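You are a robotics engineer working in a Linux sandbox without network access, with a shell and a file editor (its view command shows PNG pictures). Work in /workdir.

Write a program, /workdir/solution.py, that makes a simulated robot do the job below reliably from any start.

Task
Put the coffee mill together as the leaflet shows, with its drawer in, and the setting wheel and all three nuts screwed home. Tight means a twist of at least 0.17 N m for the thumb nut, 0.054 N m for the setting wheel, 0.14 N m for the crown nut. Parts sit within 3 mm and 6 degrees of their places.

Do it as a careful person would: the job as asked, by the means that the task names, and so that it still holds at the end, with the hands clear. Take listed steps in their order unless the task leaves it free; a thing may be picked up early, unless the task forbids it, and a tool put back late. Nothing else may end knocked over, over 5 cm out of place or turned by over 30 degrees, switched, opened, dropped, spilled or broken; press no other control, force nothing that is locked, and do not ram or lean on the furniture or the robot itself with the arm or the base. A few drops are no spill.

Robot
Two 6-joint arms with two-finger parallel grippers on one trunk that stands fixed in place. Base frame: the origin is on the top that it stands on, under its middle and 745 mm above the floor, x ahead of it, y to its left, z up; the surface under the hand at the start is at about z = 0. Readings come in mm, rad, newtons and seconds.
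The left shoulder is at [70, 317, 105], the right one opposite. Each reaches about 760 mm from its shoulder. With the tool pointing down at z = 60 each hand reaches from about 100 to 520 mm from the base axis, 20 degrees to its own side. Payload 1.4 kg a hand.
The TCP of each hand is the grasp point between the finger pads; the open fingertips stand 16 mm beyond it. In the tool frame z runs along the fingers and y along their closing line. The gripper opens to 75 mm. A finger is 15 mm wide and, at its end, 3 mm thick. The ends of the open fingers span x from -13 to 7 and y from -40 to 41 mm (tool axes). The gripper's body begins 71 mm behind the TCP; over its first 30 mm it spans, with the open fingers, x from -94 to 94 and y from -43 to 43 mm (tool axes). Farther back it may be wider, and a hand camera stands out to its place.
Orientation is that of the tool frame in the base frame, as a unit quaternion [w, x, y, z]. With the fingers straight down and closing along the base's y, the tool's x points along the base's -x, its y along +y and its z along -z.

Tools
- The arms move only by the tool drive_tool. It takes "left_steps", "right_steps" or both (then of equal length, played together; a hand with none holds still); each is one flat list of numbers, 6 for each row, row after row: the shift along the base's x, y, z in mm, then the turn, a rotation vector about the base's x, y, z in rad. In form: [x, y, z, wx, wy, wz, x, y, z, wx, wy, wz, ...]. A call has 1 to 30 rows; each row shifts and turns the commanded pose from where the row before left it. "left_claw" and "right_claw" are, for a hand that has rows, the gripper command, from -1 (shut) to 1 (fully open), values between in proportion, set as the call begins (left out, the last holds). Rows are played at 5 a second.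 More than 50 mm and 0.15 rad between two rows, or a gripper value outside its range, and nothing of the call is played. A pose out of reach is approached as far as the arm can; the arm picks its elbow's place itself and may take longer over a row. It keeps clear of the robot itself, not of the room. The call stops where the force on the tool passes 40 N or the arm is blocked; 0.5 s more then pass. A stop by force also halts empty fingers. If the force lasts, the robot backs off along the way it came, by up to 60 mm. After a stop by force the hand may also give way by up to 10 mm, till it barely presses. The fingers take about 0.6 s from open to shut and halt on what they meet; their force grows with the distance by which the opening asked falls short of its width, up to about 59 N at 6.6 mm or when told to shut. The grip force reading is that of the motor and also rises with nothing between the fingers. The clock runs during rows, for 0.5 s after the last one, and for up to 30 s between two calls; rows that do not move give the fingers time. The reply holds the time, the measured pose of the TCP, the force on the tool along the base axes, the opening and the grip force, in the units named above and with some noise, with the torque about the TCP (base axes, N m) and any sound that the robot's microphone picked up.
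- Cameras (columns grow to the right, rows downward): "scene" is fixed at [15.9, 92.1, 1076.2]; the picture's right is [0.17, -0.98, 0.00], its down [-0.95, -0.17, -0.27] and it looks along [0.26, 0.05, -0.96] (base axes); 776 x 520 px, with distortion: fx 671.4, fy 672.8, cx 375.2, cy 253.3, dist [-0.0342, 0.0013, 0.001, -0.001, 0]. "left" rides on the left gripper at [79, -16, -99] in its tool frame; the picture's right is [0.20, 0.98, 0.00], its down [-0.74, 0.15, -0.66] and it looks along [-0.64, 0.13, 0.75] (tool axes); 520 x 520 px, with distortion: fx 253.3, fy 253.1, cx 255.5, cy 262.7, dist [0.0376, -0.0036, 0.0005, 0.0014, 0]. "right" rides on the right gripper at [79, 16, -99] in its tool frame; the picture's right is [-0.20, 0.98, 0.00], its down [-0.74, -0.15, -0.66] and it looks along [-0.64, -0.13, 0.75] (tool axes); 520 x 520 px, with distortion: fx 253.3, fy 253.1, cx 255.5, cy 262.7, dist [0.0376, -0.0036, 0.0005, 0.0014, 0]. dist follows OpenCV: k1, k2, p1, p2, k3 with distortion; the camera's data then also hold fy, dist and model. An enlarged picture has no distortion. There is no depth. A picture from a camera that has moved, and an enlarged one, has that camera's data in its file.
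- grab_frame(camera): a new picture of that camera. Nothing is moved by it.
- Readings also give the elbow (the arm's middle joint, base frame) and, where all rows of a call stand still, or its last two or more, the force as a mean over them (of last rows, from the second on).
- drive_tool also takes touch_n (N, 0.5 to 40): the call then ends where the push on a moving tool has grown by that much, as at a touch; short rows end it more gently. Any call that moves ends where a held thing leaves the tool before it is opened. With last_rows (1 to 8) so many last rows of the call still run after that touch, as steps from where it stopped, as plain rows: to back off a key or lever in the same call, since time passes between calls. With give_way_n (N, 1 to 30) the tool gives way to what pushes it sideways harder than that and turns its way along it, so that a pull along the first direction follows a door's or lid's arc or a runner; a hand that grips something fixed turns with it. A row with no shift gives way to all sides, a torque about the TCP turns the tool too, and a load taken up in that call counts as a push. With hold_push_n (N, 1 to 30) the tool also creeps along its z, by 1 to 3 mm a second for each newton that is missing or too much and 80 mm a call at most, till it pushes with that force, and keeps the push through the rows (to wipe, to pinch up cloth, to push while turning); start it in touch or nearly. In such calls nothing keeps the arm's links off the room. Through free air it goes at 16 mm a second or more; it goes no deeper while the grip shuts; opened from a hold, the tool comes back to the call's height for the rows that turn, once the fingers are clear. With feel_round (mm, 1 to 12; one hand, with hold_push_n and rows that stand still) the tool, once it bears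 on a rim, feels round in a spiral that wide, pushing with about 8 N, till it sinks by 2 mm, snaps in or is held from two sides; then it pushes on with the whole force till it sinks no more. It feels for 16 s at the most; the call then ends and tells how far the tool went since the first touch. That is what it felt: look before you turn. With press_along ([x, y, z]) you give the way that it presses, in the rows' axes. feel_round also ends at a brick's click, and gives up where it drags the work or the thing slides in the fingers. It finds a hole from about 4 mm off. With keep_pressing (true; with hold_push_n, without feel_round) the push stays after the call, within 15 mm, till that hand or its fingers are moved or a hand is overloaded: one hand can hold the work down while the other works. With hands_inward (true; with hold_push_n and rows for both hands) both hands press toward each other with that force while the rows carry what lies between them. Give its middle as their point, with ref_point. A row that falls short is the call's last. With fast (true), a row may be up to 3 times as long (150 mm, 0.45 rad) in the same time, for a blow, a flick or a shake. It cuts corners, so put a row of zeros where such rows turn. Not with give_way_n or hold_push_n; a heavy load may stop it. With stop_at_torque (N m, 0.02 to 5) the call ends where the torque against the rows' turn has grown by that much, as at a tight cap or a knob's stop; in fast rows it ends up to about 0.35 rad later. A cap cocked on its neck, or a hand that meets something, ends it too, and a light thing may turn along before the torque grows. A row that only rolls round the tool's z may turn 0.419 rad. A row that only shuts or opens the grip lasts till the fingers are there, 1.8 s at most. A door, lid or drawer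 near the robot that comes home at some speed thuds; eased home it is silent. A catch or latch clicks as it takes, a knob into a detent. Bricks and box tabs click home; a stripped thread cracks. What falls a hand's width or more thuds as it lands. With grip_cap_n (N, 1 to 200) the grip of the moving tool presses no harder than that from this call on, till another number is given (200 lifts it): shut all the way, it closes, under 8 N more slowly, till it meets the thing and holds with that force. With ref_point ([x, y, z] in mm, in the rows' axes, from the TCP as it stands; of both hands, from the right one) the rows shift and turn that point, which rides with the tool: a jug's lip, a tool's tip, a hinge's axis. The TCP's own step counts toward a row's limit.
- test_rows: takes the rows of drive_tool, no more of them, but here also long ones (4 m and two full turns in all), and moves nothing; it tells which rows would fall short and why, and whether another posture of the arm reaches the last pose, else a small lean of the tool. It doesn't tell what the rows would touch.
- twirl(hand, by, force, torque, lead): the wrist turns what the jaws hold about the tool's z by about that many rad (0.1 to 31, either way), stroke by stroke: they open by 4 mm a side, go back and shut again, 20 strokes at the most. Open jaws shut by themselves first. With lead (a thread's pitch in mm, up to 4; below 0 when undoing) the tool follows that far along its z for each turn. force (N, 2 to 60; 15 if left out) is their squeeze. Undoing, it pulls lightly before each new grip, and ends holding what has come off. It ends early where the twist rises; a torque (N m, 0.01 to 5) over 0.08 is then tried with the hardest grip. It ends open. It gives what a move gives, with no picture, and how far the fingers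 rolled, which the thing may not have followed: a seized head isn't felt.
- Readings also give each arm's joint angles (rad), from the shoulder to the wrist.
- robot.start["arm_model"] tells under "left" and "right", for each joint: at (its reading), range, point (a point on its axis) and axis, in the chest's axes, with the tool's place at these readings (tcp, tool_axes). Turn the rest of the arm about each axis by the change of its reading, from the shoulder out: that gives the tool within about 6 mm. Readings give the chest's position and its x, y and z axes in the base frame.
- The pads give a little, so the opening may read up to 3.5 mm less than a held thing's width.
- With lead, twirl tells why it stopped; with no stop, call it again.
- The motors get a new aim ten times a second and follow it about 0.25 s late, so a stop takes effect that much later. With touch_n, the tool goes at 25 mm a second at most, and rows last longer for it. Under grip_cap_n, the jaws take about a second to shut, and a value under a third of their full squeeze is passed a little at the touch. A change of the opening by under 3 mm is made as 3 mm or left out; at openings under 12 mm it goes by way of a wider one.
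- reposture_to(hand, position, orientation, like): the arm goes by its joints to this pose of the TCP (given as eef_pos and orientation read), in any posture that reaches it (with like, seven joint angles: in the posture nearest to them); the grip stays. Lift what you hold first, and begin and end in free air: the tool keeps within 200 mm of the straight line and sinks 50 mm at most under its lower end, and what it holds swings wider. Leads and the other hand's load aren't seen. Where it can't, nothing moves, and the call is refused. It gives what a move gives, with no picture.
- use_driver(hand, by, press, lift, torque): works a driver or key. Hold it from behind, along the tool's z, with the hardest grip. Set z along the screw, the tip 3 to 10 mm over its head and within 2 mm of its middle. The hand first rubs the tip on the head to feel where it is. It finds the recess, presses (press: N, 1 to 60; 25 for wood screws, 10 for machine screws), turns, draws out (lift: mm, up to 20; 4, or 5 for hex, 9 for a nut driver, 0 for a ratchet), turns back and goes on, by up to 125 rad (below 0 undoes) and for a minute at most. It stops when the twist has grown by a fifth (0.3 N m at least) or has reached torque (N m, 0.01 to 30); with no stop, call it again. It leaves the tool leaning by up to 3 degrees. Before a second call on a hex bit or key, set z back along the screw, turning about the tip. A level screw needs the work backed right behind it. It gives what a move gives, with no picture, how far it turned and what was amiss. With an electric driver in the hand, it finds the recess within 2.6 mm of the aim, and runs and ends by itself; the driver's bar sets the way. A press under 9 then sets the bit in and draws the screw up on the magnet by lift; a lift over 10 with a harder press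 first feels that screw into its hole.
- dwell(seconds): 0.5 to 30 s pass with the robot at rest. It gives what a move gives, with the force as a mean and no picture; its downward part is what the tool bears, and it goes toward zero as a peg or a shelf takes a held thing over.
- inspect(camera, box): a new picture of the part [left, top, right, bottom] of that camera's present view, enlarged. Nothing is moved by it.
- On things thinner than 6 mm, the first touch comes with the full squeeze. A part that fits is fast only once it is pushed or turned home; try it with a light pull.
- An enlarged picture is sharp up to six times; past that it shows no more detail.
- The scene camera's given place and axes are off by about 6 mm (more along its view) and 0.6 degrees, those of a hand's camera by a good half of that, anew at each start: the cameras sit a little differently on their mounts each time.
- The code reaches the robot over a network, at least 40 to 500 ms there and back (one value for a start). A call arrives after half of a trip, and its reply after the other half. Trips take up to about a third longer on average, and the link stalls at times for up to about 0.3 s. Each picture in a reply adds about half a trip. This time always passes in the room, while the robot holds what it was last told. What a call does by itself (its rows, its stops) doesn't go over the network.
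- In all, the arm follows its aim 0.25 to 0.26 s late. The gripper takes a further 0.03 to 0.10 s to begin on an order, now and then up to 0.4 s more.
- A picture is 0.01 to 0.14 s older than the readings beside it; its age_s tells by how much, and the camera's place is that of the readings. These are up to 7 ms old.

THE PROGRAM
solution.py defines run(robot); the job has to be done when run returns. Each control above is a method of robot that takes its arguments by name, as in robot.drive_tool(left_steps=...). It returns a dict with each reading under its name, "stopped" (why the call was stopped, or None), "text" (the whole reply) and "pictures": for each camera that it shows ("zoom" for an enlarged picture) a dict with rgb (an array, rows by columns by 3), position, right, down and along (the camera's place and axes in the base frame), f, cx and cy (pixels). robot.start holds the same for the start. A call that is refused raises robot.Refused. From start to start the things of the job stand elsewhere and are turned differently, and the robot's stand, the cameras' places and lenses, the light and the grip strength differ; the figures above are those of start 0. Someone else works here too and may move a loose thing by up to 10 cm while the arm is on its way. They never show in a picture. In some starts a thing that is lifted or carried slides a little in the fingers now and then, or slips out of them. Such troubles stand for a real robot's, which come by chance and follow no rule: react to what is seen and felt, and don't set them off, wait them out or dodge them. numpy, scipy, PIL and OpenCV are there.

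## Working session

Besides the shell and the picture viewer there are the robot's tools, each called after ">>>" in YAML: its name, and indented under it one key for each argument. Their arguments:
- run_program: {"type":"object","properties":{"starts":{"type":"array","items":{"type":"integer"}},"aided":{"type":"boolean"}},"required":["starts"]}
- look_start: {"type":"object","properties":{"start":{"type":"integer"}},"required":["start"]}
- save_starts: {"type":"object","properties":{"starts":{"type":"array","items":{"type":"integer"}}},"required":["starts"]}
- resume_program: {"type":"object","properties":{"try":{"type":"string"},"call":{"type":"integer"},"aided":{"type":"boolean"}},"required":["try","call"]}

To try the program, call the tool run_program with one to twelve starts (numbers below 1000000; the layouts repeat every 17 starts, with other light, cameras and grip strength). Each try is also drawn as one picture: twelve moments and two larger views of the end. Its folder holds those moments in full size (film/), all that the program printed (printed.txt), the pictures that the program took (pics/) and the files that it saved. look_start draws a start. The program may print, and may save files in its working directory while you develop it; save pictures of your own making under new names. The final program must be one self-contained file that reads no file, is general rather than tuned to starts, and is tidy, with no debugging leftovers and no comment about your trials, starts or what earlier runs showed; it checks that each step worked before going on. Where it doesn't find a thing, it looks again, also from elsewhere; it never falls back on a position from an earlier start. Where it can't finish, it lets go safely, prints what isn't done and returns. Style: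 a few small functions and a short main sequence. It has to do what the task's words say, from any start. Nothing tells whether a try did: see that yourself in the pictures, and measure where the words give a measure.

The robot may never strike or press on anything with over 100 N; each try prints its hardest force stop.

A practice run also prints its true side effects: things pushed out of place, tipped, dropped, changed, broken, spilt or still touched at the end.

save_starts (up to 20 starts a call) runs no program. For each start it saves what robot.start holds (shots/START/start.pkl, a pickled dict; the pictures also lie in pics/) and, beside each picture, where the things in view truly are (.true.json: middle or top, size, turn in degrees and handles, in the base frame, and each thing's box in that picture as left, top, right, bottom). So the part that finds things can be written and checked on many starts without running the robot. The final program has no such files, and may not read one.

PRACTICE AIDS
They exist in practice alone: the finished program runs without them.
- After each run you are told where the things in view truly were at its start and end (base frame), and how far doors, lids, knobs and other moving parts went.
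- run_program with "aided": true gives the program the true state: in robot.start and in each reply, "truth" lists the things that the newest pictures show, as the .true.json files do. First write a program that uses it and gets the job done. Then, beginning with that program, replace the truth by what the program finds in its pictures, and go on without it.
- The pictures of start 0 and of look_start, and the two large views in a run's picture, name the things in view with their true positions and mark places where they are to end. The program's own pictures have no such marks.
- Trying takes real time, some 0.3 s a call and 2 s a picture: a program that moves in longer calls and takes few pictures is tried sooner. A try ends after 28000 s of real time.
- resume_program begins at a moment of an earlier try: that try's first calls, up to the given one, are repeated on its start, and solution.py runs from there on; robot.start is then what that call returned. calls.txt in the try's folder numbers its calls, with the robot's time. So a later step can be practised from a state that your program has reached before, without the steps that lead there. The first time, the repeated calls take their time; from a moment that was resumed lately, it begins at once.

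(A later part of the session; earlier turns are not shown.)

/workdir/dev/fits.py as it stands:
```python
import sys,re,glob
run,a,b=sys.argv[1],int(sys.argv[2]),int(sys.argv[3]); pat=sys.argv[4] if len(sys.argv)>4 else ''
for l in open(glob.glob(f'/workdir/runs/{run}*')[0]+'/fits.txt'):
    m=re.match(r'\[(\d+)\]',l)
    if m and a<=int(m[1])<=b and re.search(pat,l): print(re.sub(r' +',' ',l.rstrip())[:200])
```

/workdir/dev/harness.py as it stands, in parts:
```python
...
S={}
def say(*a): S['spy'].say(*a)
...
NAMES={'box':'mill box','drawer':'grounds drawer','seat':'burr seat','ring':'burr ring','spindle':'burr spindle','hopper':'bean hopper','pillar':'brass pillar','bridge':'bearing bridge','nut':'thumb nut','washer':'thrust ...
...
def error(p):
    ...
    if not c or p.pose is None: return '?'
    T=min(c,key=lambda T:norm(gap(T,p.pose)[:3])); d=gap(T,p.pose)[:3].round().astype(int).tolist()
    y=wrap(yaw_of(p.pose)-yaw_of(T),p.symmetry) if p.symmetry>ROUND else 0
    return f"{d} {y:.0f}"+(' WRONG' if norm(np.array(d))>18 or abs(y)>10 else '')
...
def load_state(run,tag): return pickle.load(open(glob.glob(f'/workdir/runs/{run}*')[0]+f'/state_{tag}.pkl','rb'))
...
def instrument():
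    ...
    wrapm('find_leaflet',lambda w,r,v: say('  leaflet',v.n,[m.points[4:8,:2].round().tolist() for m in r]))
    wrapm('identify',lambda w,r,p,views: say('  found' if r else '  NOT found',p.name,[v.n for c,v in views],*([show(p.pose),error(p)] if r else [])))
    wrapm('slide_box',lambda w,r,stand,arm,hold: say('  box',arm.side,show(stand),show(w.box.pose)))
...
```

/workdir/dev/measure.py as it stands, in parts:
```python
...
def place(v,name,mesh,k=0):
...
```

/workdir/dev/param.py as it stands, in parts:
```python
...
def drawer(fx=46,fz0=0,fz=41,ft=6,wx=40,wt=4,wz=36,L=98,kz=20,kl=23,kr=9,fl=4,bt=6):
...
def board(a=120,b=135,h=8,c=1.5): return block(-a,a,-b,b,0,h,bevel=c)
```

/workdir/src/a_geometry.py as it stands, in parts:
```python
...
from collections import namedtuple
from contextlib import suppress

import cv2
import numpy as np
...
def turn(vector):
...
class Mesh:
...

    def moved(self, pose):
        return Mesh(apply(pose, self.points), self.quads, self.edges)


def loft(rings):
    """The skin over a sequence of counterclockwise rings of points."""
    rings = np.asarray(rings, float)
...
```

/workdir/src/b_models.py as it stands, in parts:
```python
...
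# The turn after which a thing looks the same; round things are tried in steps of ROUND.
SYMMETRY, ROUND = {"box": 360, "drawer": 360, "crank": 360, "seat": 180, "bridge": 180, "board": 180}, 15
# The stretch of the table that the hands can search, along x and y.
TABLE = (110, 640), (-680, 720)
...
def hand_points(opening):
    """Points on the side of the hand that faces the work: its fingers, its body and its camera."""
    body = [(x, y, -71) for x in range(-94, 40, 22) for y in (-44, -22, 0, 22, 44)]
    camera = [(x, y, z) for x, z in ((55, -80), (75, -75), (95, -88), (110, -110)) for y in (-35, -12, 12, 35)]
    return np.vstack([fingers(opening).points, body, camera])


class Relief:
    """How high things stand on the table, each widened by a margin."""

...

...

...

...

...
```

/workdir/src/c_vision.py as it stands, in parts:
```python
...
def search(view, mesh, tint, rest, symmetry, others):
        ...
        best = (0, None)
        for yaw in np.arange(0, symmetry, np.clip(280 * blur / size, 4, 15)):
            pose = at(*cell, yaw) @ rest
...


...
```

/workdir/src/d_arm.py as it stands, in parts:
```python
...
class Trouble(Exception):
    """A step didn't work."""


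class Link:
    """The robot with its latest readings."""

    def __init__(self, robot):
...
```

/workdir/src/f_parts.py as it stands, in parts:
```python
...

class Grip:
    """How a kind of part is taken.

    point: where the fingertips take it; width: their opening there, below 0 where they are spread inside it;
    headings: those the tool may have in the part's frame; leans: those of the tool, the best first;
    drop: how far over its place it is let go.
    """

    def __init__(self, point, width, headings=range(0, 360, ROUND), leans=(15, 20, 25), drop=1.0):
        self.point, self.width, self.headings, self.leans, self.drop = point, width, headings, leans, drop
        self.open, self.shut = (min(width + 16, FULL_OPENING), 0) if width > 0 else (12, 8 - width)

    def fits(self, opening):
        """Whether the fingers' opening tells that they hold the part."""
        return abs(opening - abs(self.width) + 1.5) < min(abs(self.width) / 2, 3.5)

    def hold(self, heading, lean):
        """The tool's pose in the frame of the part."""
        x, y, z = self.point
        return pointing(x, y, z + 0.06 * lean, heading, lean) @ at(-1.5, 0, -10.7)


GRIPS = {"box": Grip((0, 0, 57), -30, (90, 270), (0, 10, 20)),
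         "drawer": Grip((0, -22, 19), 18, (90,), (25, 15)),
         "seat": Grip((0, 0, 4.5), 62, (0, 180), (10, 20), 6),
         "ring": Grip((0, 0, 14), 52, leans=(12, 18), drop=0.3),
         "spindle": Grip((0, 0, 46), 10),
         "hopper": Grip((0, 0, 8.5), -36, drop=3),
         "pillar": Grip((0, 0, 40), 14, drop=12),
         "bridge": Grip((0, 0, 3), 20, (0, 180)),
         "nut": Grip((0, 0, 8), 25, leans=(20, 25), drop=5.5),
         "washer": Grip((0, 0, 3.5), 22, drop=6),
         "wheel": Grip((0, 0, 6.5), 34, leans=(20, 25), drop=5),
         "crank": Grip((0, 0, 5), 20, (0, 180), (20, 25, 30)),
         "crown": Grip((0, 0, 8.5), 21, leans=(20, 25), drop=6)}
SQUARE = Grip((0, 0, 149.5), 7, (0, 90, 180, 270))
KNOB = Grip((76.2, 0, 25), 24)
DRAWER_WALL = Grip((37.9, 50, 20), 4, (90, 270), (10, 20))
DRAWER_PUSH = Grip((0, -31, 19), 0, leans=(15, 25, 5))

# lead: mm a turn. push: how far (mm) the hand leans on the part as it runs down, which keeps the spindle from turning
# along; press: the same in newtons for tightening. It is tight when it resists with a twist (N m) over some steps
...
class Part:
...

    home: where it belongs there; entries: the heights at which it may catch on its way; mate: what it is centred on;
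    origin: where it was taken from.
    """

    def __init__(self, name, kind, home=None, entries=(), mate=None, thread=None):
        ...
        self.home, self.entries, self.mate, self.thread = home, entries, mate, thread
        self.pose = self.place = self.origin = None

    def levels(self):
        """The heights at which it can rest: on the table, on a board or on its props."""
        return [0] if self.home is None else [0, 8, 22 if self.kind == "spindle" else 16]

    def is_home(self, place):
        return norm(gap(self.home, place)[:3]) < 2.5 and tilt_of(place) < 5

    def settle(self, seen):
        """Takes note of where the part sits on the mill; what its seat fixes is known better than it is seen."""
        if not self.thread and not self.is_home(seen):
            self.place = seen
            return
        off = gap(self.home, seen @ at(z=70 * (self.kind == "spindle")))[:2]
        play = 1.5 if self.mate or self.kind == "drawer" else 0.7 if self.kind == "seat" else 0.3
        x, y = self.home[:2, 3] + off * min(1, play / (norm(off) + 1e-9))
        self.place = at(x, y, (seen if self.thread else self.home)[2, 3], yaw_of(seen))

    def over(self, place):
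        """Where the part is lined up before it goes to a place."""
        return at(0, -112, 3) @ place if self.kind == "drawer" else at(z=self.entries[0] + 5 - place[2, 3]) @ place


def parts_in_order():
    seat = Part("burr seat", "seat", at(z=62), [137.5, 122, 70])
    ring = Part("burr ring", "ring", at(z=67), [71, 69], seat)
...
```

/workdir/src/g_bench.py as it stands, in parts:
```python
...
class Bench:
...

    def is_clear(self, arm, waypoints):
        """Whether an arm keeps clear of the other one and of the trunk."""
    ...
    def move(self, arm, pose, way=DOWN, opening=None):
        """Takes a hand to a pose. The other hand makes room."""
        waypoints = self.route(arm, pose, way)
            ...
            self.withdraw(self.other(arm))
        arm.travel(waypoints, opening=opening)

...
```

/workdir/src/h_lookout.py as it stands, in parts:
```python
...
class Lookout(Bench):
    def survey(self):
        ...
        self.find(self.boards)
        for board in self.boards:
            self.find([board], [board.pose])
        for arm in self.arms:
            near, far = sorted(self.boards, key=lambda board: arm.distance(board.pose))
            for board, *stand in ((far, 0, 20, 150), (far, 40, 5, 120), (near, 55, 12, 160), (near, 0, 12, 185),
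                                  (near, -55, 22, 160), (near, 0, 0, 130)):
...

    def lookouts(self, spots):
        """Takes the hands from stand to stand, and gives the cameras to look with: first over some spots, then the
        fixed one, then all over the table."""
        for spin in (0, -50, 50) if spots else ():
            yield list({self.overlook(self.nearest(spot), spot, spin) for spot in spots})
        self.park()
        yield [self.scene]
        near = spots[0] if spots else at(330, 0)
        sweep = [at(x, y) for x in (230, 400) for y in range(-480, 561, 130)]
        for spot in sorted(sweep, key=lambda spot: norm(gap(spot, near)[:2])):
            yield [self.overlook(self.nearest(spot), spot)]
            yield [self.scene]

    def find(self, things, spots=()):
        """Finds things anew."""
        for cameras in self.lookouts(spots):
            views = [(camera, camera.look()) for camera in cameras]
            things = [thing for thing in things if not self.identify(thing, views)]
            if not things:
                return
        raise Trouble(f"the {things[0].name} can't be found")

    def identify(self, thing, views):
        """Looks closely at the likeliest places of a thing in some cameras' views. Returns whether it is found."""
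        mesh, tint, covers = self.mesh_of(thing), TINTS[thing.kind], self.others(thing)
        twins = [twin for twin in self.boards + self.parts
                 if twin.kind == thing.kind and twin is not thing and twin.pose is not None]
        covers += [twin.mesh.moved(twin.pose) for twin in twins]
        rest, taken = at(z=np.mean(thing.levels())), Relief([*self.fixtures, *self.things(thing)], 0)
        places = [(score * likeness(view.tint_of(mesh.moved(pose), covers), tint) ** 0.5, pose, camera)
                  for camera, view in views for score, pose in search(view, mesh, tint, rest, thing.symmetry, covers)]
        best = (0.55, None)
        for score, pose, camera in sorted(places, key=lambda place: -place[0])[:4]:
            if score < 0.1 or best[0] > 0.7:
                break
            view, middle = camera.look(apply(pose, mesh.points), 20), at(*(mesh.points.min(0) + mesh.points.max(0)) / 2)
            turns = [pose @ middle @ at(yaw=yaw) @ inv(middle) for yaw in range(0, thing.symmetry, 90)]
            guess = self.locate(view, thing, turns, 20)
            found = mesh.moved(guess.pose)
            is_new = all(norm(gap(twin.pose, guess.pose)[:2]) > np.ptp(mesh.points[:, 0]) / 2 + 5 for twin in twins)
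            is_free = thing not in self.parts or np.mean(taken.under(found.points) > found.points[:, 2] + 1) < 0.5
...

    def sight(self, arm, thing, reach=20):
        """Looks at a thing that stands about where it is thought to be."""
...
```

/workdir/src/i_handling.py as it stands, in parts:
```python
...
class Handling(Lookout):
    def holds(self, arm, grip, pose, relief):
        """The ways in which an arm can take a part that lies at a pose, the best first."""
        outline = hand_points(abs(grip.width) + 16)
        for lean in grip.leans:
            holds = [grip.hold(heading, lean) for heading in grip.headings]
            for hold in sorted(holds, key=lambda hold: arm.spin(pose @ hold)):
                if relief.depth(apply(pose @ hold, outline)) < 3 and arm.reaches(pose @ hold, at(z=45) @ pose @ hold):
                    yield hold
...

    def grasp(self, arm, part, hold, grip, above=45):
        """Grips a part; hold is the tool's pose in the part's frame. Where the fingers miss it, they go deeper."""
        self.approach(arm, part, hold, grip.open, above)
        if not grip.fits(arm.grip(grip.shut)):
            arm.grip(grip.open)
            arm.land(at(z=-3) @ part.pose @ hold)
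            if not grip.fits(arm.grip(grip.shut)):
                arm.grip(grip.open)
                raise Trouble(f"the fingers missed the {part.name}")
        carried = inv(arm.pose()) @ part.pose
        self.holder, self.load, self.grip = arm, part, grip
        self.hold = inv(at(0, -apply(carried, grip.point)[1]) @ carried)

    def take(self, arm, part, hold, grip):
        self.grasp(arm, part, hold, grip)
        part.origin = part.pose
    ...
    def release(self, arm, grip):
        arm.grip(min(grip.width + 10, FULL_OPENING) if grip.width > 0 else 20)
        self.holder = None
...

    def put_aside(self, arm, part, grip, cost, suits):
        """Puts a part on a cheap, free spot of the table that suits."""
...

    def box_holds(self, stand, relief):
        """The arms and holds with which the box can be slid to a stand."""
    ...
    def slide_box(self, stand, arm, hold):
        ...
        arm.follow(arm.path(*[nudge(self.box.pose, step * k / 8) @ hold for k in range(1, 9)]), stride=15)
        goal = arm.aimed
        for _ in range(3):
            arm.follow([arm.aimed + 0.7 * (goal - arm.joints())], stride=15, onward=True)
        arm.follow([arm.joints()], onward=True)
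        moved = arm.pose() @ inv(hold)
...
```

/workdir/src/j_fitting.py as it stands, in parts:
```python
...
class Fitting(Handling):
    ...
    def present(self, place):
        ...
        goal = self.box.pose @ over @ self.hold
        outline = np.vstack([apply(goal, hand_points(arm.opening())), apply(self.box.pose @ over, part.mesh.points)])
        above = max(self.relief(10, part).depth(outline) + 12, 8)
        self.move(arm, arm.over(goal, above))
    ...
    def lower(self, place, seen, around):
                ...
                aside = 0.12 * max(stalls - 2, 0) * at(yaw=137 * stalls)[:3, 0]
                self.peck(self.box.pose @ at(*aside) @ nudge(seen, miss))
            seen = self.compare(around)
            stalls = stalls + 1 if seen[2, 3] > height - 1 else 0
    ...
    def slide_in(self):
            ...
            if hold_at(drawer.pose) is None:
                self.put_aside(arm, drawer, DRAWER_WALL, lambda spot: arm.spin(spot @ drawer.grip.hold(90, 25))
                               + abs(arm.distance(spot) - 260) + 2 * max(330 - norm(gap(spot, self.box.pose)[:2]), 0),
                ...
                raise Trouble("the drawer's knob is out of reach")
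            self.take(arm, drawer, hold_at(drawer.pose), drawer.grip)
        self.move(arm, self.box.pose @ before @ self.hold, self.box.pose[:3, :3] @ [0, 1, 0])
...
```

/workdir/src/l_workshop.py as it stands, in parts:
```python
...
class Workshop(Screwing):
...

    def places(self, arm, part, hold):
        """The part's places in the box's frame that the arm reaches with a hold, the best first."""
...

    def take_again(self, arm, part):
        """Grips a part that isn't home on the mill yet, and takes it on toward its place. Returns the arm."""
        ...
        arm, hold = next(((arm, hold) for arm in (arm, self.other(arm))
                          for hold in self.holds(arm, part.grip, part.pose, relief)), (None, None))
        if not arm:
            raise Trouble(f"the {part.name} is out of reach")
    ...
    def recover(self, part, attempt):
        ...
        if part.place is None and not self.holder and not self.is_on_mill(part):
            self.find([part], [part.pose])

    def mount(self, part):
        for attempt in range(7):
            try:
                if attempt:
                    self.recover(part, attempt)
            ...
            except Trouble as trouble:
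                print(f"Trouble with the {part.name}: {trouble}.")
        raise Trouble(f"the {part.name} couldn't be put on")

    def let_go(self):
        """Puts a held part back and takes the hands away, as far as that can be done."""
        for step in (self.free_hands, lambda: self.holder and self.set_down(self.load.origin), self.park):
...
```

```bash
cd /workdir && python dev/calls.py 051_start136 552 572; python dev/fits.py 051_start136 552 565; python dev/calls.py 051_start136 166 176;  python dev/calls.py 051_start136 469 480; python dev/ov.py 051_start136 4 340 559 560 562 563
```

```text
552 t993 l 1 [-0.2  0.5 -8.8] [-0. -0.  0.]  p [236.8, 40.5, 189.5] F [0.9, -2.6, 0.1] T [0.03, -0.01, 0.04] w 12.0 58.7 
555 t995 l 1 [-0.2  0.1 -7.5] [-0. -0.  0.]  p [237.1, 41.0, 181.5] F [1.4, -1.8, 1.3] T [0.05, -0.03, 0.01] w 12.0 58.6 
558 t998 l 1 [-0.5 -0.2 -8. ] [ 0. -0. -0.]  p [236.7, 40.8, 175.1] F [0.7, -2.0, 2.1] T [0.03, 0.01, -0.01] w 12.0 59.9 
561 t1000 l 2 [ -0.8  -0.2 -18.3] [ 0. -0. -0.]  p [235.6, 40.7, 158.8] F [-0.6, -1.0, 1.6] T [0.03, 0.0, -0.01] w 12.0 59.0 
564 t1003 l 6 [ 0.4 -0.1 52.6] [-0. -0.  0.]  p [235.7, 41.5, 209.4] F [-1.3, 1.2, -2.8] T [-0.04, 0.01, 0.02] w 12.0 58.6 
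565 t1004 l 2 [ 0.5  0.3 40. ] [-5. -3.  0.]  p [237.8, 39.0, 243.6] F [0.0, 0.4, -1.7] T [-0.07, -0.05, 0.0] w 12.0 58.9 
566 t1006 r 2 [ 0.2 -0.9 39.8] [-0.  0.  0.]  p [136.1, -100.9, 227.2] F [-0.1, 0.2, -2.2] T [0.04, -0.02, 0.02] w 74.8 0.0 
567 t1012 l 25 [ 32.2 377.5 -68.8] [ 1.  1. 90.]  p [268.8, 418.1, 179.8] F [1.2, -0.8, 0.4] T [0.02, 0.04, 0.05] w 12.0 59.1 
568 t1017 l 24 [ -79.1 -270.7   20.7] [ -1.   5. -79.] {'left_claw': 1.0} p [189.6, 146.8, 202.8] F [-0.1, -0.7, 1.6] T [0.06, 0.0, 0.0] w 74.5 0.1 
[554] fit fit_mill [553, 554] pillar 0.93/212 [ 0. -0. 0. -0. -0. 0.] - 0.68/813 [ 0.6 0.1 -0. 0.4 0.4 0.1] [-0. -0. 0.] [-0.1 0.1 -0.4]
[554] seen (50.10,0.09,133.3) yaw -0.4 tilt 0.2 [([50.9, -0.6, 136.7], -82.0, 1), ([-50.1, -0.4, 66.7], -67.0, 0)]
[557] fit fit_mill [556, 557] pillar 0.90/209 [-0. 0. -0. 0.1 0.1 -0.2] - 0.65/832 [ 0.4 0. -0.1 0.4 0.2 -0.1] [-0. -0. 0.] [-0. 0. -0.2]
[557] seen (49.51,0.50,125.0) yaw -0.4 tilt 0.2 [([49.9, 0.4, 127.7], -82.0, 1), ([-50.1, -0.4, 66.7], -67.0, 0)]
[560] fit fit_mill [559, 560] pillar 0.90/208 [-0.2 0.3 0.4 -0.1 -0. 0.6] - 0.63/888 [ 0.5 -0.1 0.3 0.4 -0.3 0.3] [-0. 0. -0.] [ 0.1 -0.2 0.3]
[560] seen (49.62,0.74,118.7) yaw -0.2 tilt 0.7 [([49.9, 0.4, 121.7], -82.0, 0), ([-50.1, -0.4, 66.7], -67.0, 0)]
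[563] fit fit_mill [562, 563] pillar 0.89/189 [ 0.2 -0.1 -0.1 0.1 -0. -0.2] - 0.48/1120 [-0.8 0.3 0.1 0.7 0.3 0.4] [-0. -0. 0.] [ 0.2 -0.1 -0.2]
166 t379 l 1 [-0.6  0.3 -7.1] [ 1.  1. -0.]  p [349.9, 86.1, 69.1] F [0.1, -1.0, 1.2] T [0.03, -0.03, 0.03] w 11.5 0.0 
167 t385 l 1 [0. 0. 0.] [0. 0. 0.] {'left_claw': 0.01} p [349.7, 86.6, 68.4] F [0.1, 0.0, 1.7] T [0.14, -0.02, 0.04] w 28.3 0.1 
168 t389 l 16 [-123.9    2.3   -5.3] [-0.  0.  0.]  p [246.7, 87.7, 68.9] F [6.9, -1.3, 9.3] T [0.5, 0.28, -0.23] w 28.6 0.0 
169 t390 l 1 [-14.5   1.3  -3.3] [1. 3. 1.]  p [242.4, 87.8, 69.0] F [8.3, 1.0, 12.6] T [0.37, 0.12, -0.25] w 28.6 0.0 
170 t391 l 1 [-11.4   1.3  -2.9] [1. 3. 1.]  p [239.3, 86.9, 68.9] F [10.9, 0.9, 14.9] T [0.56, 0.1, -0.28] w 28.6 0.1 
171 t393 l 1 [-9.2  1.8 -2.6] [1. 2. 0.]  p [239.9, 86.8, 69.7] F [-1.7, -0.3, 0.4] T [0.16, -0.24, 0.01] w 28.6 0.0 stopped in row 1 (left hand): the force 
172 t394 l 1 [0. 0. 0.] [0. 0. 0.]  p [239.8, 86.7, 69.7] F [0.4, 0.1, 0.1] T [-0.08, -0.03, 0.0] w 28.6 0.0 
173 t395 l 1 [0. 0. 0.] [0. 0. 0.] {'left_claw': -0.73} p [238.6, 86.5, 70.1] F [-0.7, -1.1, 0.1] T [0.0, -0.03, 0.0] w 10.1 0.2 
174 t397 l 5 [  1.1   0.5 100. ] [ 0. -0.  0.]  p [237.6, 88.5, 166.4] F [-2.3, 1.4, -1.9] T [-0.04, -0.01, -0.01] w 10.1 0.0 
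176 t400 r 5 [-0.1  0.4 -2. ] [ 0. -0. -0.] {'right_claw': 1.0} p [270.2, -421.6, 170.9] F [2.8, -1.0, 2.5] T [-0.01, 0.06, -0.04] w 75.0 0.1 
470 t838 l 2 [ 0.4 -0.2 39.7] [ -2. -12.  -0.]  p [274.7, 260.0, 225.6] F [0.3, -2.7, -2.4] T [0.1, 0.03, 0.03] w 75.0 0.1 
471 t839 r 2 [ 0.2 -0.9 39.7] [ 5. -3. -0.]  p [243.9, 87.0, 190.1] F [-1.3, -2.2, -2.4] T [0.02, -0.03, 0.0] w 20.2 0.0 
472 t845 r 27 [  25.1 -508.   -19.7] [-10.  -3. -46.] {'right_claw': 1.0} p [269.9, -422.2, 174.7] F [1.2, 0.4, 0.6] T [-0.02, 0.02, -0.05] w 74.8 0.0 
473 t850 l 20 [ -85.9 -111.1  -25.9] [30. 25. 19.] {'left_claw': 1.0} p [188.1, 148.2, 203.7] F [0.8, -1.1, 0.8] T [0.04, -0.01, 0.04] w 75.0 0.0 
479 t873 l 7 [ 48.8 -58.6 -52.6] [-1.  1.  6.] {'left_claw': -0.68} p [237.0, 88.4, 161.2] F [0.2, 0.3, 0.1] T [-0.01, 0.02, -0.01] w 11.5 0.1 stopped in row 7 (left hand): the force 
480 t874 l 2 [ 0.5  0.2 40.1] [ 0. -0.  0.]  p [237.0, 89.3, 200.4] F [-2.3, 1.9, -2.9] T [-0.07, -0.06, 0.0] w 11.5 0.1 
```

View /workdir/v/out.png

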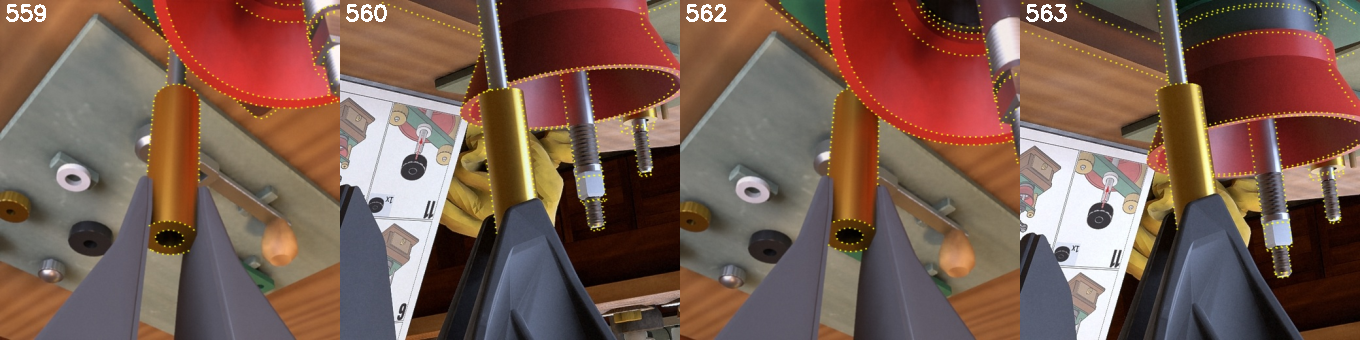

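```bash
cd /workdir && for d in runs/04[6-7]* runs/051*; do echo -n "${d: -3} "; grep -E "found (first|second) board" $d/out.txt | grep -v NOT | sed -E 's/.*board \[([0-9, ]+)\] \(([-0-9.]+),([-0-9.]+),[-0-9.]+ yaw ([-0-9.]+).*/[\1] \2,\3,\4/' | tr '\n' '|'; echo; done
cat > /tmp/reach.py <<'E'
import sys; sys.path.insert(0,'/workdir/dev')
from harness import *
w,n=load_state('051_start146','cal'); a=w.arms[0]
print(np.degrees(a.limits).round())
for lean in (-45,-40,-35,-25,45,50,55):
  for spin in (0,45,80):
    s=''
    for r in range(140,620,30):
        T=at(*a.foot,0,-30)@pointing(r,0,22,spin,lean)
        s+='#' if a.reaches(T,at(z=45)@T) else '+' if a.reaches(T,at(z=30)@T) else '-' if a.reaches(T) else '.'
    print(lean,spin,s)
E
python /tmp/reach.py
```

```text
119 
120 
121 
122 
123 
124 
125 
126 
129 
130 
132 
133 
119 [37] 341.5,446.5,97.9|[37] 366.4,-138.1,90.8|
120 [44] 339.9,-362.4,88.9|[55] 380.7,216.1,175.4|
121 [38] 339.4,474.5,95.1|[49] 367.7,-108.6,92.5|
123 [37] 368.6,-116.1,91.5|[37] 365.3,468.3,88.4|
129 [39] 261.0,493.2,86.7|[49] 261.4,-140.6,92.6|
133 [39] 267.3,-87.2,84.8|[53] 276.9,491.4,87.7|
136 [37] 367.9,-120.8,91.1|[37] 339.8,464.2,98.1|[45] 293.6,-138.4,90.9|[49] 344.5,450.6,97.8|
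137 [38] 336.4,-344.8,87.8|[38] 353.8,218.9,85.6|[42] 346.2,-360.0,88.0|[46] 256.9,213.8,85.2|
138 [38] 327.6,463.4,95.6|[38] 364.8,-112.6,92.2|[42] 328.3,471.4,95.9|[46] 361.9,-113.1,92.5|
139 [37] 351.1,465.2,83.1|[37] 356.5,-126.6,85.2|[41] 336.8,479.5,84.0|[48] 353.5,-111.9,86.6|
140 [40] 340.3,-109.9,91.3|[40] 340.5,472.5,88.0|[45] 344.6,-109.8,91.4|[48] 347.5,478.7,87.9|
141 [37] 379.5,-115.7,90.0|[37] 363.9,458.4,91.2|[42] 357.3,-109.8,90.2|[45] 346.4,466.0,91.1|
142 [37] 337.9,-118.7,92.2|[37] 335.6,466.8,86.5|[42] 347.9,-126.4,92.6|[45] 338.6,376.1,87.4|
143 [40] 351.7,-117.6,91.5|[40] 358.6,432.6,85.8|[45] 341.5,-92.2,92.4|[48] 344.7,462.4,86.5|
144 [37] 348.5,-109.4,90.4|[37] 322.3,446.6,93.9|[42] 368.2,-102.6,90.0|[45] 343.4,457.1,93.7|
145 [37] 341.0,-105.0,91.0|[37] 340.2,450.9,93.3|[42] 344.2,-106.9,91.0|[45] 348.3,465.2,92.9|
146 [39] 256.0,467.3,87.1|[39] 259.3,-142.7,92.1|[49] 245.8,474.9,87.1|[53] 252.9,-140.6,92.3|
147 [38] 289.9,242.5,83.0|[38] 299.6,-330.5,90.1|[42] 312.1,231.6,82.5|[45] 319.6,-342.1,89.6|
[[-148.  173.]
 [ -88.  118.]
 [   2.  175.]
 [ -88.   88.]
 [   2.  178.]
 [-118.  118.]]
-45 0 +-..............
-45 45 #++-............
-45 80 ########-.......
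-40 0 #+-.............
-40 45 ###+-...........
-40 80 ########+-......
-35 0 ##+-............
-35 45 ####+-..........
-35 80 #########+......
-25 0 ####+-..........
-25 45 ######+-........
-25 80 ##########+.....
45 0 ...#############
45 45 ################
45 80 .############...
50 0 ...#############
50 45 ################
50 80 ..###########...
55 0 ....############
55 45 ################
55 80 ...#########+...
```

```bash
cd /workdir && cp -r src /tmp/src_051 && python - <<'E'
import re
def sub(f,a,b,n=1):
    s=open(f).read(); assert s.count(a)>=1,(f,a); assert n!=1 or s.count(a)==1,(f,a,s.count(a)); open(f,'w').write(s.replace(a,b))
f='src/b_models.py'
sub(f,'''"board": 180}, 15
''','''"board": 180}, 30
# How parts come to lie when they fall over.
TUMBLES = {"ring": [pitch(90), pitch(180)], "spindle": [pitch(98)], "pillar": [pitch(90)], "nut": [pitch(90), pitch(180)],
           "wheel": [pitch(90)], "crank": [roll(90), roll(-90)], "crown": [pitch(90), pitch(160)]}
''')
sub(f,'''    """Points on the side of the hand that faces the work: its fingers, its body and its camera."""
    body = [(x, y, -71) for x in range(-94, 40, 22) for y in (-44, -22, 0, 22, 44)]
    camera = [(x, y, z) for x, z in ((55, -80), (75, -75), (95, -88), (110, -110)) for y in (-35, -12, 12, 35)]
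''','''    """Points on the side of the hand that faces the work: on its fingers, and a little before its body and its camera."""
    body = [(x, y, -63) for x in range(-94, 40, 22) for y in (-44, -22, 0, 22, 44)]
    camera = [(x, y, z) for x, z in ((55, -72), (75, -67), (95, -80), (110, -102)) for y in (-35, -12, 12, 35)]
''')
sub(f,'''    def moved(self, pose):
        return Mesh(apply(pose, self.points), self.quads, self.edges)
''' if False else '''class Relief:''','''class Relief:''')
sub('src/a_geometry.py','''        return Mesh(apply(pose, self.points), self.quads, self.edges)
''','''        return Mesh(apply(pose, self.points), self.quads, self.edges)

    def middle(self):
        return (self.points.min(0) + self.points.max(0)) / 2
''')
f='src/c_vision.py'
sub(f,'''        for yaw in np.arange(0, symmetry, np.clip(280 * blur / size, 4, 15)):''','''        for yaw in np.arange(0, symmetry, np.clip(280 * blur / size, 4, 15)) if symmetry > ROUND else [0]:''')
sub('src/d_arm.py','''    """A step didn't work."""
''','''    """A step didn't work."""


class Lost(Trouble):
    """A thing wasn't seen anywhere on the table."""
''')

f='src/f_parts.py'
s=open(f).read()
a=s.index('class Grip:'); b=s.index('# lead: mm a turn.')
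s=s[:a]+'''class Grip:
    """How a kind of part is taken.

    point: where the fingertips take it; width: their opening there, below 0 where they are spread inside it;
    headings: those the tool may have in the part's frame; leans: those of the tool, the best first;
    drop: how far over its place it is let go; lane: the heading in the box's frame that keeps the fingers off the
    studs, and its leeway; wall: the radius and the slant of a round wall that is pinched.
    """

    def __init__(self, point, width, headings=range(0, 360, ROUND), leans=(15, 20, 25), drop=1.0, lane=(0, 90), wall=(0, 0)):
        self.point, self.width, self.headings, self.leans = point, width, headings, leans
        self.drop, self.lane, self.wall = drop, lane, wall
        loose = max(width + 10, wall[1])
        self.open, self.loose, self.shut = (min(loose + 6, FULL_OPENING), loose, 0) if width > 0 else (12, 20, 8 - width)

    def fits(self, opening):
        """Whether the fingers' opening tells that they hold the part."""
        return abs(opening - abs(self.width) + 1.5) < min(abs(self.width) / 2, 3.5)

    def hold(self, heading, lean):
        """The tool's pose in the frame of the part."""
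        spot = at(*self.point, heading) @ at(0, self.wall[0], 0.06 * min(abs(lean), 25)) @ roll(-self.wall[1])
        return spot @ pointing(0, 0, 0, 0, lean) @ inv(FINGERTIPS)

    def keeps_lane(self, tool):
        return abs(wrap(heading_of(tool) - self.lane[0], 180)) <= self.lane[1]


FINGERTIPS = at(1.5, 0, 10.7)
GRIPS = {"box": Grip((0, 0, 57), -30, (90, 270), (0, 10, 20)),
         "drawer": Grip((0, -22, 19), 18, (90,), (25, 15)),
         "seat": Grip((0, 0, 4.5), 62, (0, 180), (10, 20), 6),
         "ring": Grip((0, 0, 14), 52, leans=(12, 18), drop=-0.3, lane=(0, 16)),
         "spindle": Grip((0, 0, 46), 10, lane=(90, 45)),
         "hopper": Grip((0, 0, 23), 5, drop=0.3, lane=(0, 20), wall=(35.4, 26.5)),
         "pillar": Grip((0, 0, 40), 14, drop=12),
         "bridge": Grip((0, 0, 3), 20, (0, 180)),
         "nut": Grip((0, 0, 8), 25, leans=(20, 25), drop=5.5),
         "washer": Grip((0, 0, 2.5), 22, (75, 90, 105, 255, 270, 285), drop=6),
         "wheel": Grip((0, 0, 6.5), 34, leans=(20, 25), drop=5),
         "crank": Grip((0, 0, 5), 20, (0, 180), (20, 25, 30)),
         "crown": Grip((0, 0, 8.5), 21, leans=(20, 25), drop=6)}
SQUARE = Grip((0, 0, 149.5), 7, (0, 90, 180, 270))
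KNOB = Grip((76.2, 0, 27), 24)
DRAWER_WALL = Grip((37.9, 50, 20), 4, (90, 270), (10, 20))
DRAWER_PUSH = Grip((0, -31, 19), 0, leans=(15, 25, 5))

'''+s[b:]
open(f,'w').write(s)
sub(f,'''    origin: where it was taken from.
''','''    origin: where it was taken from; rests: the ways in which it can lie on the table, upright first.
''')
sub(f,'''        self.pose = self.place = self.origin = None
''','''        self.pose = self.place = self.origin = None
        self.rests = [at(z=-apply(tumble, self.mesh.points)[:, 2].min()) @ tumble for tumble in [at(), *TUMBLES.get(kind, [])]]

    def turned(self, pose):
        """The poses in which the part looks the same as in a pose."""
        return [pose @ at(yaw=yaw) for yaw in range(0, 360, self.symmetry)]

    def rest_at(self, pose):
        """The way of lying that is nearest to a pose."""
        if tilt_of(pose) < 45:
            return self.rests[0]
        return max((way for rest in self.rests for way in self.turned(rest)), key=lambda way: way[2, :3] @ pose[2, :3])

    def symmetry_at(self, rest):
        return 360 if 45 < tilt_of(rest) < 175 else self.symmetry

    def grip_at(self, pose):
        """How the part is taken where it lies. A fallen one is gripped across, at any lean, the steepest first."""
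        if tilt_of(pose) < 45:
            return self.grip
        grip = KNOB if self.kind == "crank" else self.grip
        slopes = {heading: abs((pose @ at(yaw=heading))[2, 1]) for heading in range(0, 360, ROUND)}
        return Grip(np.subtract(grip.point, (0, 0, 1.5)), grip.width,
                    [heading for heading in slopes if slopes[heading] < min(slopes.values()) + 0.05],
                    sorted(range(-175, 181, 5), key=lambda lean: abs(abs(lean) - tilt_of(pose))))
''')

f='src/g_bench.py'
sub(f,'''    def is_clear(self''','''    def nearest_free(self, pose):
        return self.other(self.holder) if self.holder else self.nearest(pose)

    def is_clear(self''')
sub(f,'''        """Takes a hand to a pose. The other hand makes room."""''','''        """Takes a hand to a pose; an empty one also to an opening. The other hand makes room."""''')
sub(f,'''        arm.travel(waypoints, opening=opening)''','''        arm.travel(waypoints, opening=None if arm is self.holder else opening)''')

f='src/h_lookout.py'
sub(f,'''        for board in self.boards:
            self.find([board], [board.pose])
''','''        for board in self.boards:
            view = self.overlook(self.nearest(board.pose), board.pose).look()
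            if (found := self.locate(view, board, [board.pose, board.pose @ at(yaw=90)], 35)).support > 0.55:
                board.pose = found.pose
''')
s=open(f).read()
a=s.index('    def lookouts('); b=s.index('    def sight(')
s=s[:a]+'''    def lookouts(self, spots):
        """Takes the hands from stand to stand, and gives the cameras to look with: first over some spots, then the
        fixed one, then all over the table."""
        for spin in (0, -50, 50) if spots else ():
            yield list({self.overlook(self.nearest_free(spot), spot, spin) for spot in spots})
        self.park()
        yield [self.scene]
        near = spots[0] if spots else at(330, 0)
        sweep = [at(x, y) for x in (200, 400) for y in range(-480, 561, 130)]
        for count, spot in enumerate(sorted(sweep, key=lambda spot: norm(gap(spot, near)[:2]))):
            yield [self.overlook(self.nearest_free(spot), spot), self.scene][:1 + count % 2]

    def find(self, things, spots=(), fallen=False):
        """Finds things anew; they may have fallen over."""
        for cameras in self.lookouts(spots):
            views = [(camera, camera.look()) for camera in cameras]
            things = [thing for thing in things if not self.identify(thing, views, thing.rests if fallen else [at()])]
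            if not things:
                return
        raise Lost(f"the {things[0].name} can't be found")

    def candidates(self, thing, views, rests, covers):
        """The few likeliest places of a thing in some cameras' views, as (camera, pose)."""
        mesh, tint, places, chosen = self.mesh_of(thing), TINTS[thing.kind], [], []
        for (camera, view), rest in product(views, rests):
            for score, pose in search(view, mesh, tint, at(z=np.mean(thing.levels())) @ rest, thing.symmetry_at(rest), covers):
                places.append((score * likeness(view.tint_of(mesh.moved(pose), covers), tint) ** 0.5, camera, pose))
        for score, camera, pose in sorted(places, key=lambda place: -place[0]):
            if score > 0.1 and all(camera is not other or norm(apply(pose, mesh.middle()) - apply(old, mesh.middle())) > 12
                                   for other, old in chosen):
                chosen.append((camera, pose))
        return chosen[:4]

    def ways_near(self, thing, pose, rest):
        """Poses in which a thing lies in a way, with its middle where it is in a pose."""
        mesh, own = self.mesh_of(thing), thing.rest_at(pose)
        x, y, _ = mesh.moved(pose).middle() if tilt_of(own) else apply(pose, mesh.middle())
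        yaw = yaw_of(pose @ inv(own))
        if thing.symmetry_at(rest) == ROUND:
            yaw = yaw_of(min(self.boards, key=lambda board: norm(board.pose[:2, 3] - (x, y))).pose)
        centred = at(*-mesh.moved(rest).middle()[:2], np.mean(thing.levels())) @ rest
        return [at(x, y, 0, yaw + more) @ centred for more in range(0, thing.symmetry_at(rest), 30 if tilt_of(rest) else 90)]

    def identify(self, thing, views, rests):
        """Looks closely at the likeliest places of a thing in some cameras' views. Returns whether it is found."""
        mesh, taken = self.mesh_of(thing), Relief([*self.fixtures, *self.things(thing)], 0)
        twins = [twin.mesh.moved(twin.pose) for twin in self.boards + self.parts
                 if twin.kind == thing.kind and twin is not thing and twin.pose is not None]
        covers, best = self.others(thing) + twins, (0.55, None)
        for camera, pose in self.candidates(thing, views, rests, covers):
            view = camera.look(apply(pose, mesh.points), 20)
            guess = max((self.locate(view, thing, self.ways_near(thing, pose, rest), 20) for rest in rests),
                        key=lambda guess: (guess.support - 0.5) * guess.seen)
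            found = mesh.moved(guess.pose)
            is_new = all(norm((twin.middle() - found.middle())[:2]) > np.ptp(mesh.points[:, 0]) / 2 + 5 for twin in twins)
            is_free = thing not in self.parts or np.mean(taken.under(found.points) > found.points[:, 2] + 1) < 0.5
            is_plain = guess.seen > max(60, len(view.contour(found)[0]) / 2)
            if is_new and is_free and is_plain and likeness(view.tint_of(found, covers), TINTS[thing.kind]) > 0.4:
                best = max(best, (guess.support, guess.pose), key=lambda pair: pair[0])
            if best[0] > 0.7:
                break
        if best[1] is not None:
            thing.pose = best[1]
        return best[1] is not None

    def locate(self, view, thing, poses, reach):
        """Fits a thing to a picture, near one of some poses. A part may also lie higher, lower or tilted."""
        rest, is_part = thing.rest_at(poses[0]), thing in self.parts
        mesh, others, is_round = self.mesh_of(thing).moved(rest), self.others(thing), thing.symmetry_at(rest) == ROUND
        yaws, spin = [0] if is_round or reach < 10 else np.arange(-2, 3) * reach / 5, 0.1 if is_round else 6

        def sought(poses, tilt):
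            starts = (slide(view, mesh, pose, reach, others, np.eye(4), yaws) for pose in poses)
            return best_of(fit([view], [Guess(mesh, start, [8, 8, 8, tilt, tilt, spin])], others, (12, 6, 4, 3))
                           for start in starts)

        guess = sought([pose @ inv(rest) for pose in poses], 2)
        if is_part and guess.support < 0.62:
            changes = [at(z=-8), at(z=8), roll(13), roll(-13), pitch(13), pitch(-13)]
            guess = best_of([guess, sought([upright(guess.pose) @ change for change in changes], 6)])
        eye, (*_, height) = view.pose[:3, 3], guess.pose[:3, 3]
        level = min(thing.levels(), key=lambda level: abs(level - height))
        if not is_part or tilt_of(guess.pose) < 5 and abs(level - height) < 4.1:
            flat = at(*eye + (guess.pose[:3, 3] - eye) * (level - eye[2]) / (height - eye[2]), yaw_of(guess.pose))
            resting = fit([view], [Guess(mesh, flat, [5, 5, 0.8, 0.1, 0.1, spin])], others, (6, 3))
            if resting.support > guess.support - 0.1:
                guess, flat = resting, upright(resting.pose)
            if guess is resting or not is_part:
                guess.pose = flat
        guess.pose = guess.pose @ rest
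        return guess

'''+s[b:]
open(f,'w').write(s)
sub('src/a_geometry.py','from contextlib import suppress\n','from contextlib import suppress\nfrom itertools import product\n')
E
```

```text
(no output)
```

```bash
cd /workdir && cat > dev/ed.py <<'E'
def sub(f,a,b,n=1):
    f='/workdir/'+f; s=open(f).read(); assert s.count(a)>=1,(f,a); assert n!=1 or s.count(a)==1,(f,a,s.count(a)); open(f,'w').write(s.replace(a,b))
def cut(f,a,b,new):
    f='/workdir/'+f; s=open(f).read(); i=s.index(a); j=s.index(b,i) if b else len(s); open(f,'w').write(s[:i]+new+s[j:])
E
python - <<'E'
import sys; sys.path.insert(0,'/workdir/dev')
from ed import *
f='src/h_lookout.py'
cut(f,'    def ways_near','    def identify','''    def ways_near(self, thing, pose, rest):
        """Poses in which a thing lies in a way, about where it is in a pose. Round parts are turned as their board is."""
        middle = self.mesh_of(thing).middle()
        spot, yaw = apply(pose, middle)[:2], yaw_of(pose @ inv(thing.rest_at(pose)))
        if thing.symmetry_at(rest) == ROUND:
            yaw = yaw_of(min(self.boards, key=lambda board: norm(board.pose[:2, 3] - spot)).pose)
        centred = at(*-apply(rest, middle)[:2], np.mean(thing.levels())) @ rest
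        return [at(*spot, 0, yaw + more) @ centred for more in range(0, thing.symmetry_at(rest), 30 if tilt_of(rest) else 90)]

''')
f='src/i_handling.py'
sub(f,'''        outline = hand_points(abs(grip.width) + 16)
        for lean in grip.leans:''','''        outline = hand_points(max(grip.open, grip.shut))
        for lean in grip.leans:''')
sub(f,'''outline)) < 3 and arm.reaches(pose @ hold, at(z=45) @ pose @ hold)''','''outline)) < 6 and arm.reaches(pose @ hold, at(z=45) @ pose @ hold)''')
cut(f,'    def grasp(','    def take(','''    def grasp(self, arm, part, hold, grip, above=45):
        """Grips a part; hold is the tool's pose in the part's frame. Fingers that miss it try deeper, or less deep
        where they have met something wider."""
        self.approach(arm, part, hold, grip.open, above)
        if not grip.fits(opening := arm.grip(grip.shut)):
            arm.grip(grip.open)
            arm.glide(at(z=3 if opening > abs(grip.width) else -3) @ arm.pose())
            if not grip.fits(arm.grip(grip.shut)):
                arm.grip(grip.open)
                raise Trouble(f"the fingers missed the {part.name}")
        carried = inv(arm.pose()) @ part.pose
        self.holder, self.load, self.grip = arm, part, grip
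        self.hold = inv(at(0, -(carried @ hold @ FINGERTIPS)[1, 3]) @ carried)

''')
sub(f,'''        arm.grip(min(grip.width + 10, FULL_OPENING) if grip.width > 0 else 20)''','''        arm.grip(grip.loose)''')
cut(f,'    def put_aside(','    def box_holds(','''    def free_spots(self, part, rest, cost):
        """The stands on the bare table, beside and between the boards, where a part can lie in a way; the cheapest first."""
        x, y = np.mean([board.pose[:2, 3] for board in self.boards], 0)
        wide, outline = self.relief(24, part), apply(rest, part.mesh.points)

        def is_free(points):
            return points[:, 0].max() < x + 150 and abs(points[:, 1] - y).max() < 550 and not wide.under(points).any()

        spots = starmap(at, product(range(120, 400, 15), range(-600, 720, 15), [0], range(0, 360, 30)))
        return sorted((spot for spot in spots if is_free(apply(spot, outline))), key=cost)[:3000]

    def put_aside(self, arm, part, grip, rest, cost, suits):
        """Lays a part in a way on a cheap, free spot that suits. Returns whether there is one for this arm."""
        relief, outline, spots = self.relief(6, part), hand_points(grip.open), None
        for hold in self.holds(arm, grip, part.pose, relief):
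            way = min(part.turned(rest), key=lambda way: round((way @ hold)[2, 2], 3))
            if (lift := max(-apply(way @ hold, outline)[:, 2].min(), 0)) > 9:
                continue
            spots = spots or self.free_spots(part, rest, cost)
            for spot in spots:
                tool = at(z=lift) @ spot @ way @ hold
                if (arm.spin(tool) < 85 and relief.depth(apply(tool, outline)) < 1 and arm.reaches(tool, at(z=30) @ tool)
                        and suits(spot @ way)):
                    self.take(arm, part, hold, grip)
                    self.set_down(at(z=lift) @ spot @ way)
                    part.pose = spot @ way
                    return True
        return False

''')
sub(f,'''        goal = arm.aimed
        for _ in range(3):
            arm.follow([arm.aimed + 0.7 * (goal - arm.joints())], stride=15, onward=True)
''','''        goal = arm.forward(arm.aimed)[0]
        for _ in range(3):
            miss = gap(arm.pose(), goal) * [1, 1, 0, 1, 1, 1]
            arm.follow(arm.path(nudge(arm.forward(arm.aimed)[0], 0.7 * miss)), stride=15, onward=True)
''')
sub('src/a_geometry.py','import product','import product, starmap')

f='src/j_fitting.py'
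sub(f,'''apply(self.box.pose @ over, part.mesh.points)])
        above''','''apply(self.box.pose @ over, [*part.mesh.points, (0, 0, 0)])])
        above''')
sub(f,'''                self.peck(self.box.pose @ at(*aside) @ nudge(seen, miss))
''','''                wiggle = wrap(yaw_of(place) - yaw_of(seen) + (0, 0, 11, -11)[stalls % 4]) * (part.kind in ("ring", "hopper"))
                self.peck(self.box.pose @ at(*aside) @ nudge(seen, miss) @ at(yaw=wiggle))
''')
sub(f,'''                self.put_aside(arm, drawer, DRAWER_WALL, lambda spot: arm.spin(spot @ drawer.grip.hold(90, 25))''','''                self.put_aside(arm, drawer, DRAWER_WALL, at(), lambda spot: arm.spin(spot @ drawer.grip.hold(90, 25))''')
sub(f,'''hold_at(drawer.pose), drawer.grip)''','''hold_at(drawer.pose), drawer.grip)''')

f='src/l_workshop.py'
cut(f,'    def places(','    def take_again(','''    def places(self, arm, part, hold, relief):
        """The part's places in the box's frame that the arm reaches with a hold, the best first."""
        if tilt_of(hold @ pitch(180)) > (66 if part.kind == "spindle" else 40):
            return
        places = [place for place in part.turned(part.home) if part.grip.keeps_lane(place @ hold)]
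        for place in sorted(places, key=lambda place: arm.spin(self.box.pose @ place @ at(yaw=-40 * bool(part.thread)) @ hold)):
            over = self.box.pose @ part.over(place)
            if arm.reaches(self.box.pose @ place @ hold, at(z=max(relief.depth(over[None, :3, 3]), 0) + 10) @ over @ hold):
                yield place

    def plan(self, arm, part, pose, relief):
        """A hold and a place with which an arm can take a part from a pose to the mill, or None."""
        return next(((hold, place) for hold in self.holds(arm, part.grip_at(pose), pose, relief)
                     for place in self.places(arm, part, hold, relief)), None)

    def pass_on(self, part, near, relief):
        """Puts a part where the arm near the mill can take it there. One that has fallen over is stood up, or is first
        laid so that it can be."""
        def is_ready(spot):
            return self.plan(near, part, spot, relief)

        def can_be_raised(spot):
            return any(tilt_of(hold @ pitch(180)) < 46 for hold in self.holds(near, part.grip_at(spot), spot, relief))

        aims = [(part.rests[part.kind == "spindle"], is_ready)] + [(rest, can_be_raised) for rest in part.rests[1:2]]
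        for (rest, suits), arm in product(aims, sorted(self.arms, key=lambda arm: arm.distance(part.pose))):
            if self.put_aside(arm, part, part.grip_at(part.pose), rest,
                              lambda spot: max(near.distance(spot), arm.distance(spot), 220), suits):
                return
        raise Trouble(f"the {part.name} is out of reach")

    def fetch(self, part):
        """Takes up a part, after it has been passed on if need be. Returns the part's place."""
        near, relief = self.nearest(self.box.pose), self.relief(6, part)
        if self.holder:
            self.check_hold()
            return next(self.places(self.holder, part, self.hold, relief), part.home)
        for _ in range(4):
            for arm in (near,) if part.thread else (near, self.other(near)):
                if plan := self.plan(arm, part, part.pose, relief):
                    self.take(arm, part, plan[0], part.grip_at(part.pose))
                    return plan[1]
            self.pass_on(part, near, relief)
        raise Trouble(f"the {part.name} can't be brought to the mill")

''')
sub(f,'''                          for hold in self.holds(arm, part.grip, part.pose, relief)), (None, None))''','''                          for hold in self.holds(arm, part.grip, part.pose, relief)
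                          if part.grip.keeps_lane(place @ hold)), (None, None))''')
sub(f,'''            self.find([part], [part.pose])''','''            self.find([part], [part.pose], fallen=True)''')
sub(f,'''                print(f"Trouble with the {part.name}: {trouble}.")
''','''                print(f"Trouble with the {part.name}: {trouble}.")
                losses += isinstance(trouble, Lost)
                if losses > 1:
                    break
''')
sub(f,'''    def mount(self, part):
''','''    def mount(self, part):
        """Puts a part on, and tries again where that fails."""
        losses = 0
''')
f='dev/harness.py'
sub(f,"lambda w,r,p,views: say('  found'","lambda w,r,p,views,rests: say('  found'")
sub(f,"""    T=min(c,key=lambda T:norm(gap(T,p.pose)[:3])); d=gap(T,p.pose)[:3].round().astype(int).tolist()
""","""    t=min((t for t in S['spy'].truth if t['name']==NAMES[p.kind]),key=lambda t:norm(t['centre']-p.pose[:3,3]))
    if tilt_of(p.pose)>20 or t.get('tilt',0)>20:
        d=apply(p.pose,p.mesh.middle()-[0,0,5*(p.kind=='spindle')])-t['centre']; e=tilt_of(p.pose)-t.get('tilt',0)
        return f"{d.round()} true tilt {t.get('tilt')}"+(' WRONG' if norm(d)>18 or (abs(e)>25 and not (p.kind in('pillar','wheel','washer','bridge') and abs(abs(e)-180)<25)) else '')
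    T=min(c,key=lambda T:norm(gap(T,p.pose)[:3])); d=gap(T,p.pose)[:3].round().astype(int).tolist()
""")
E
grep -n "grip.width\|\.open\b\|grip.point\|\.point\b" src/*.py
```

```text
src/d_arm.py:122:        return float(self.reading("grip_width"))
src/f_parts.py:15:        self.point, self.width, self.headings, self.leans = point, width, headings, leans
src/f_parts.py:18:        self.open, self.loose, self.shut = (min(loose + 6, FULL_OPENING), loose, 0) if width > 0 else (12, 20, 8 - width)
src/f_parts.py:26:        spot = at(*self.point, heading) @ at(0, self.wall[0], 0.06 * min(abs(lean), 25)) @ roll(-self.wall[1])
src/f_parts.py:91:        return Grip(np.subtract(grip.point, (0, 0, 1.5)), grip.width,
src/i_handling.py:8:        outline = hand_points(max(grip.open, grip.shut))
src/i_handling.py:28:        self.approach(arm, part, hold, grip.open, above)
src/i_handling.py:30:            arm.grip(grip.open)
src/i_handling.py:31:            arm.glide(at(z=3 if opening > abs(grip.width) else -3) @ arm.pose())
src/i_handling.py:33:                arm.grip(grip.open)
src/i_handling.py:97:        relief, outline, spots = self.relief(6, part), hand_points(grip.open), None
src/k_screwing.py:31:        if arm.opening() < part.grip.width + 5:
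src/k_screwing.py:32:            arm.grip(part.grip.open)
src/k_screwing.py:55:            arm.follow(back, onward=True, fast=True, opening=part.grip.open)
src/l_workshop.py:65:            self.move(arm, arm.over(self.grip_at(arm, part, 0), 25), opening=part.grip.open)
```

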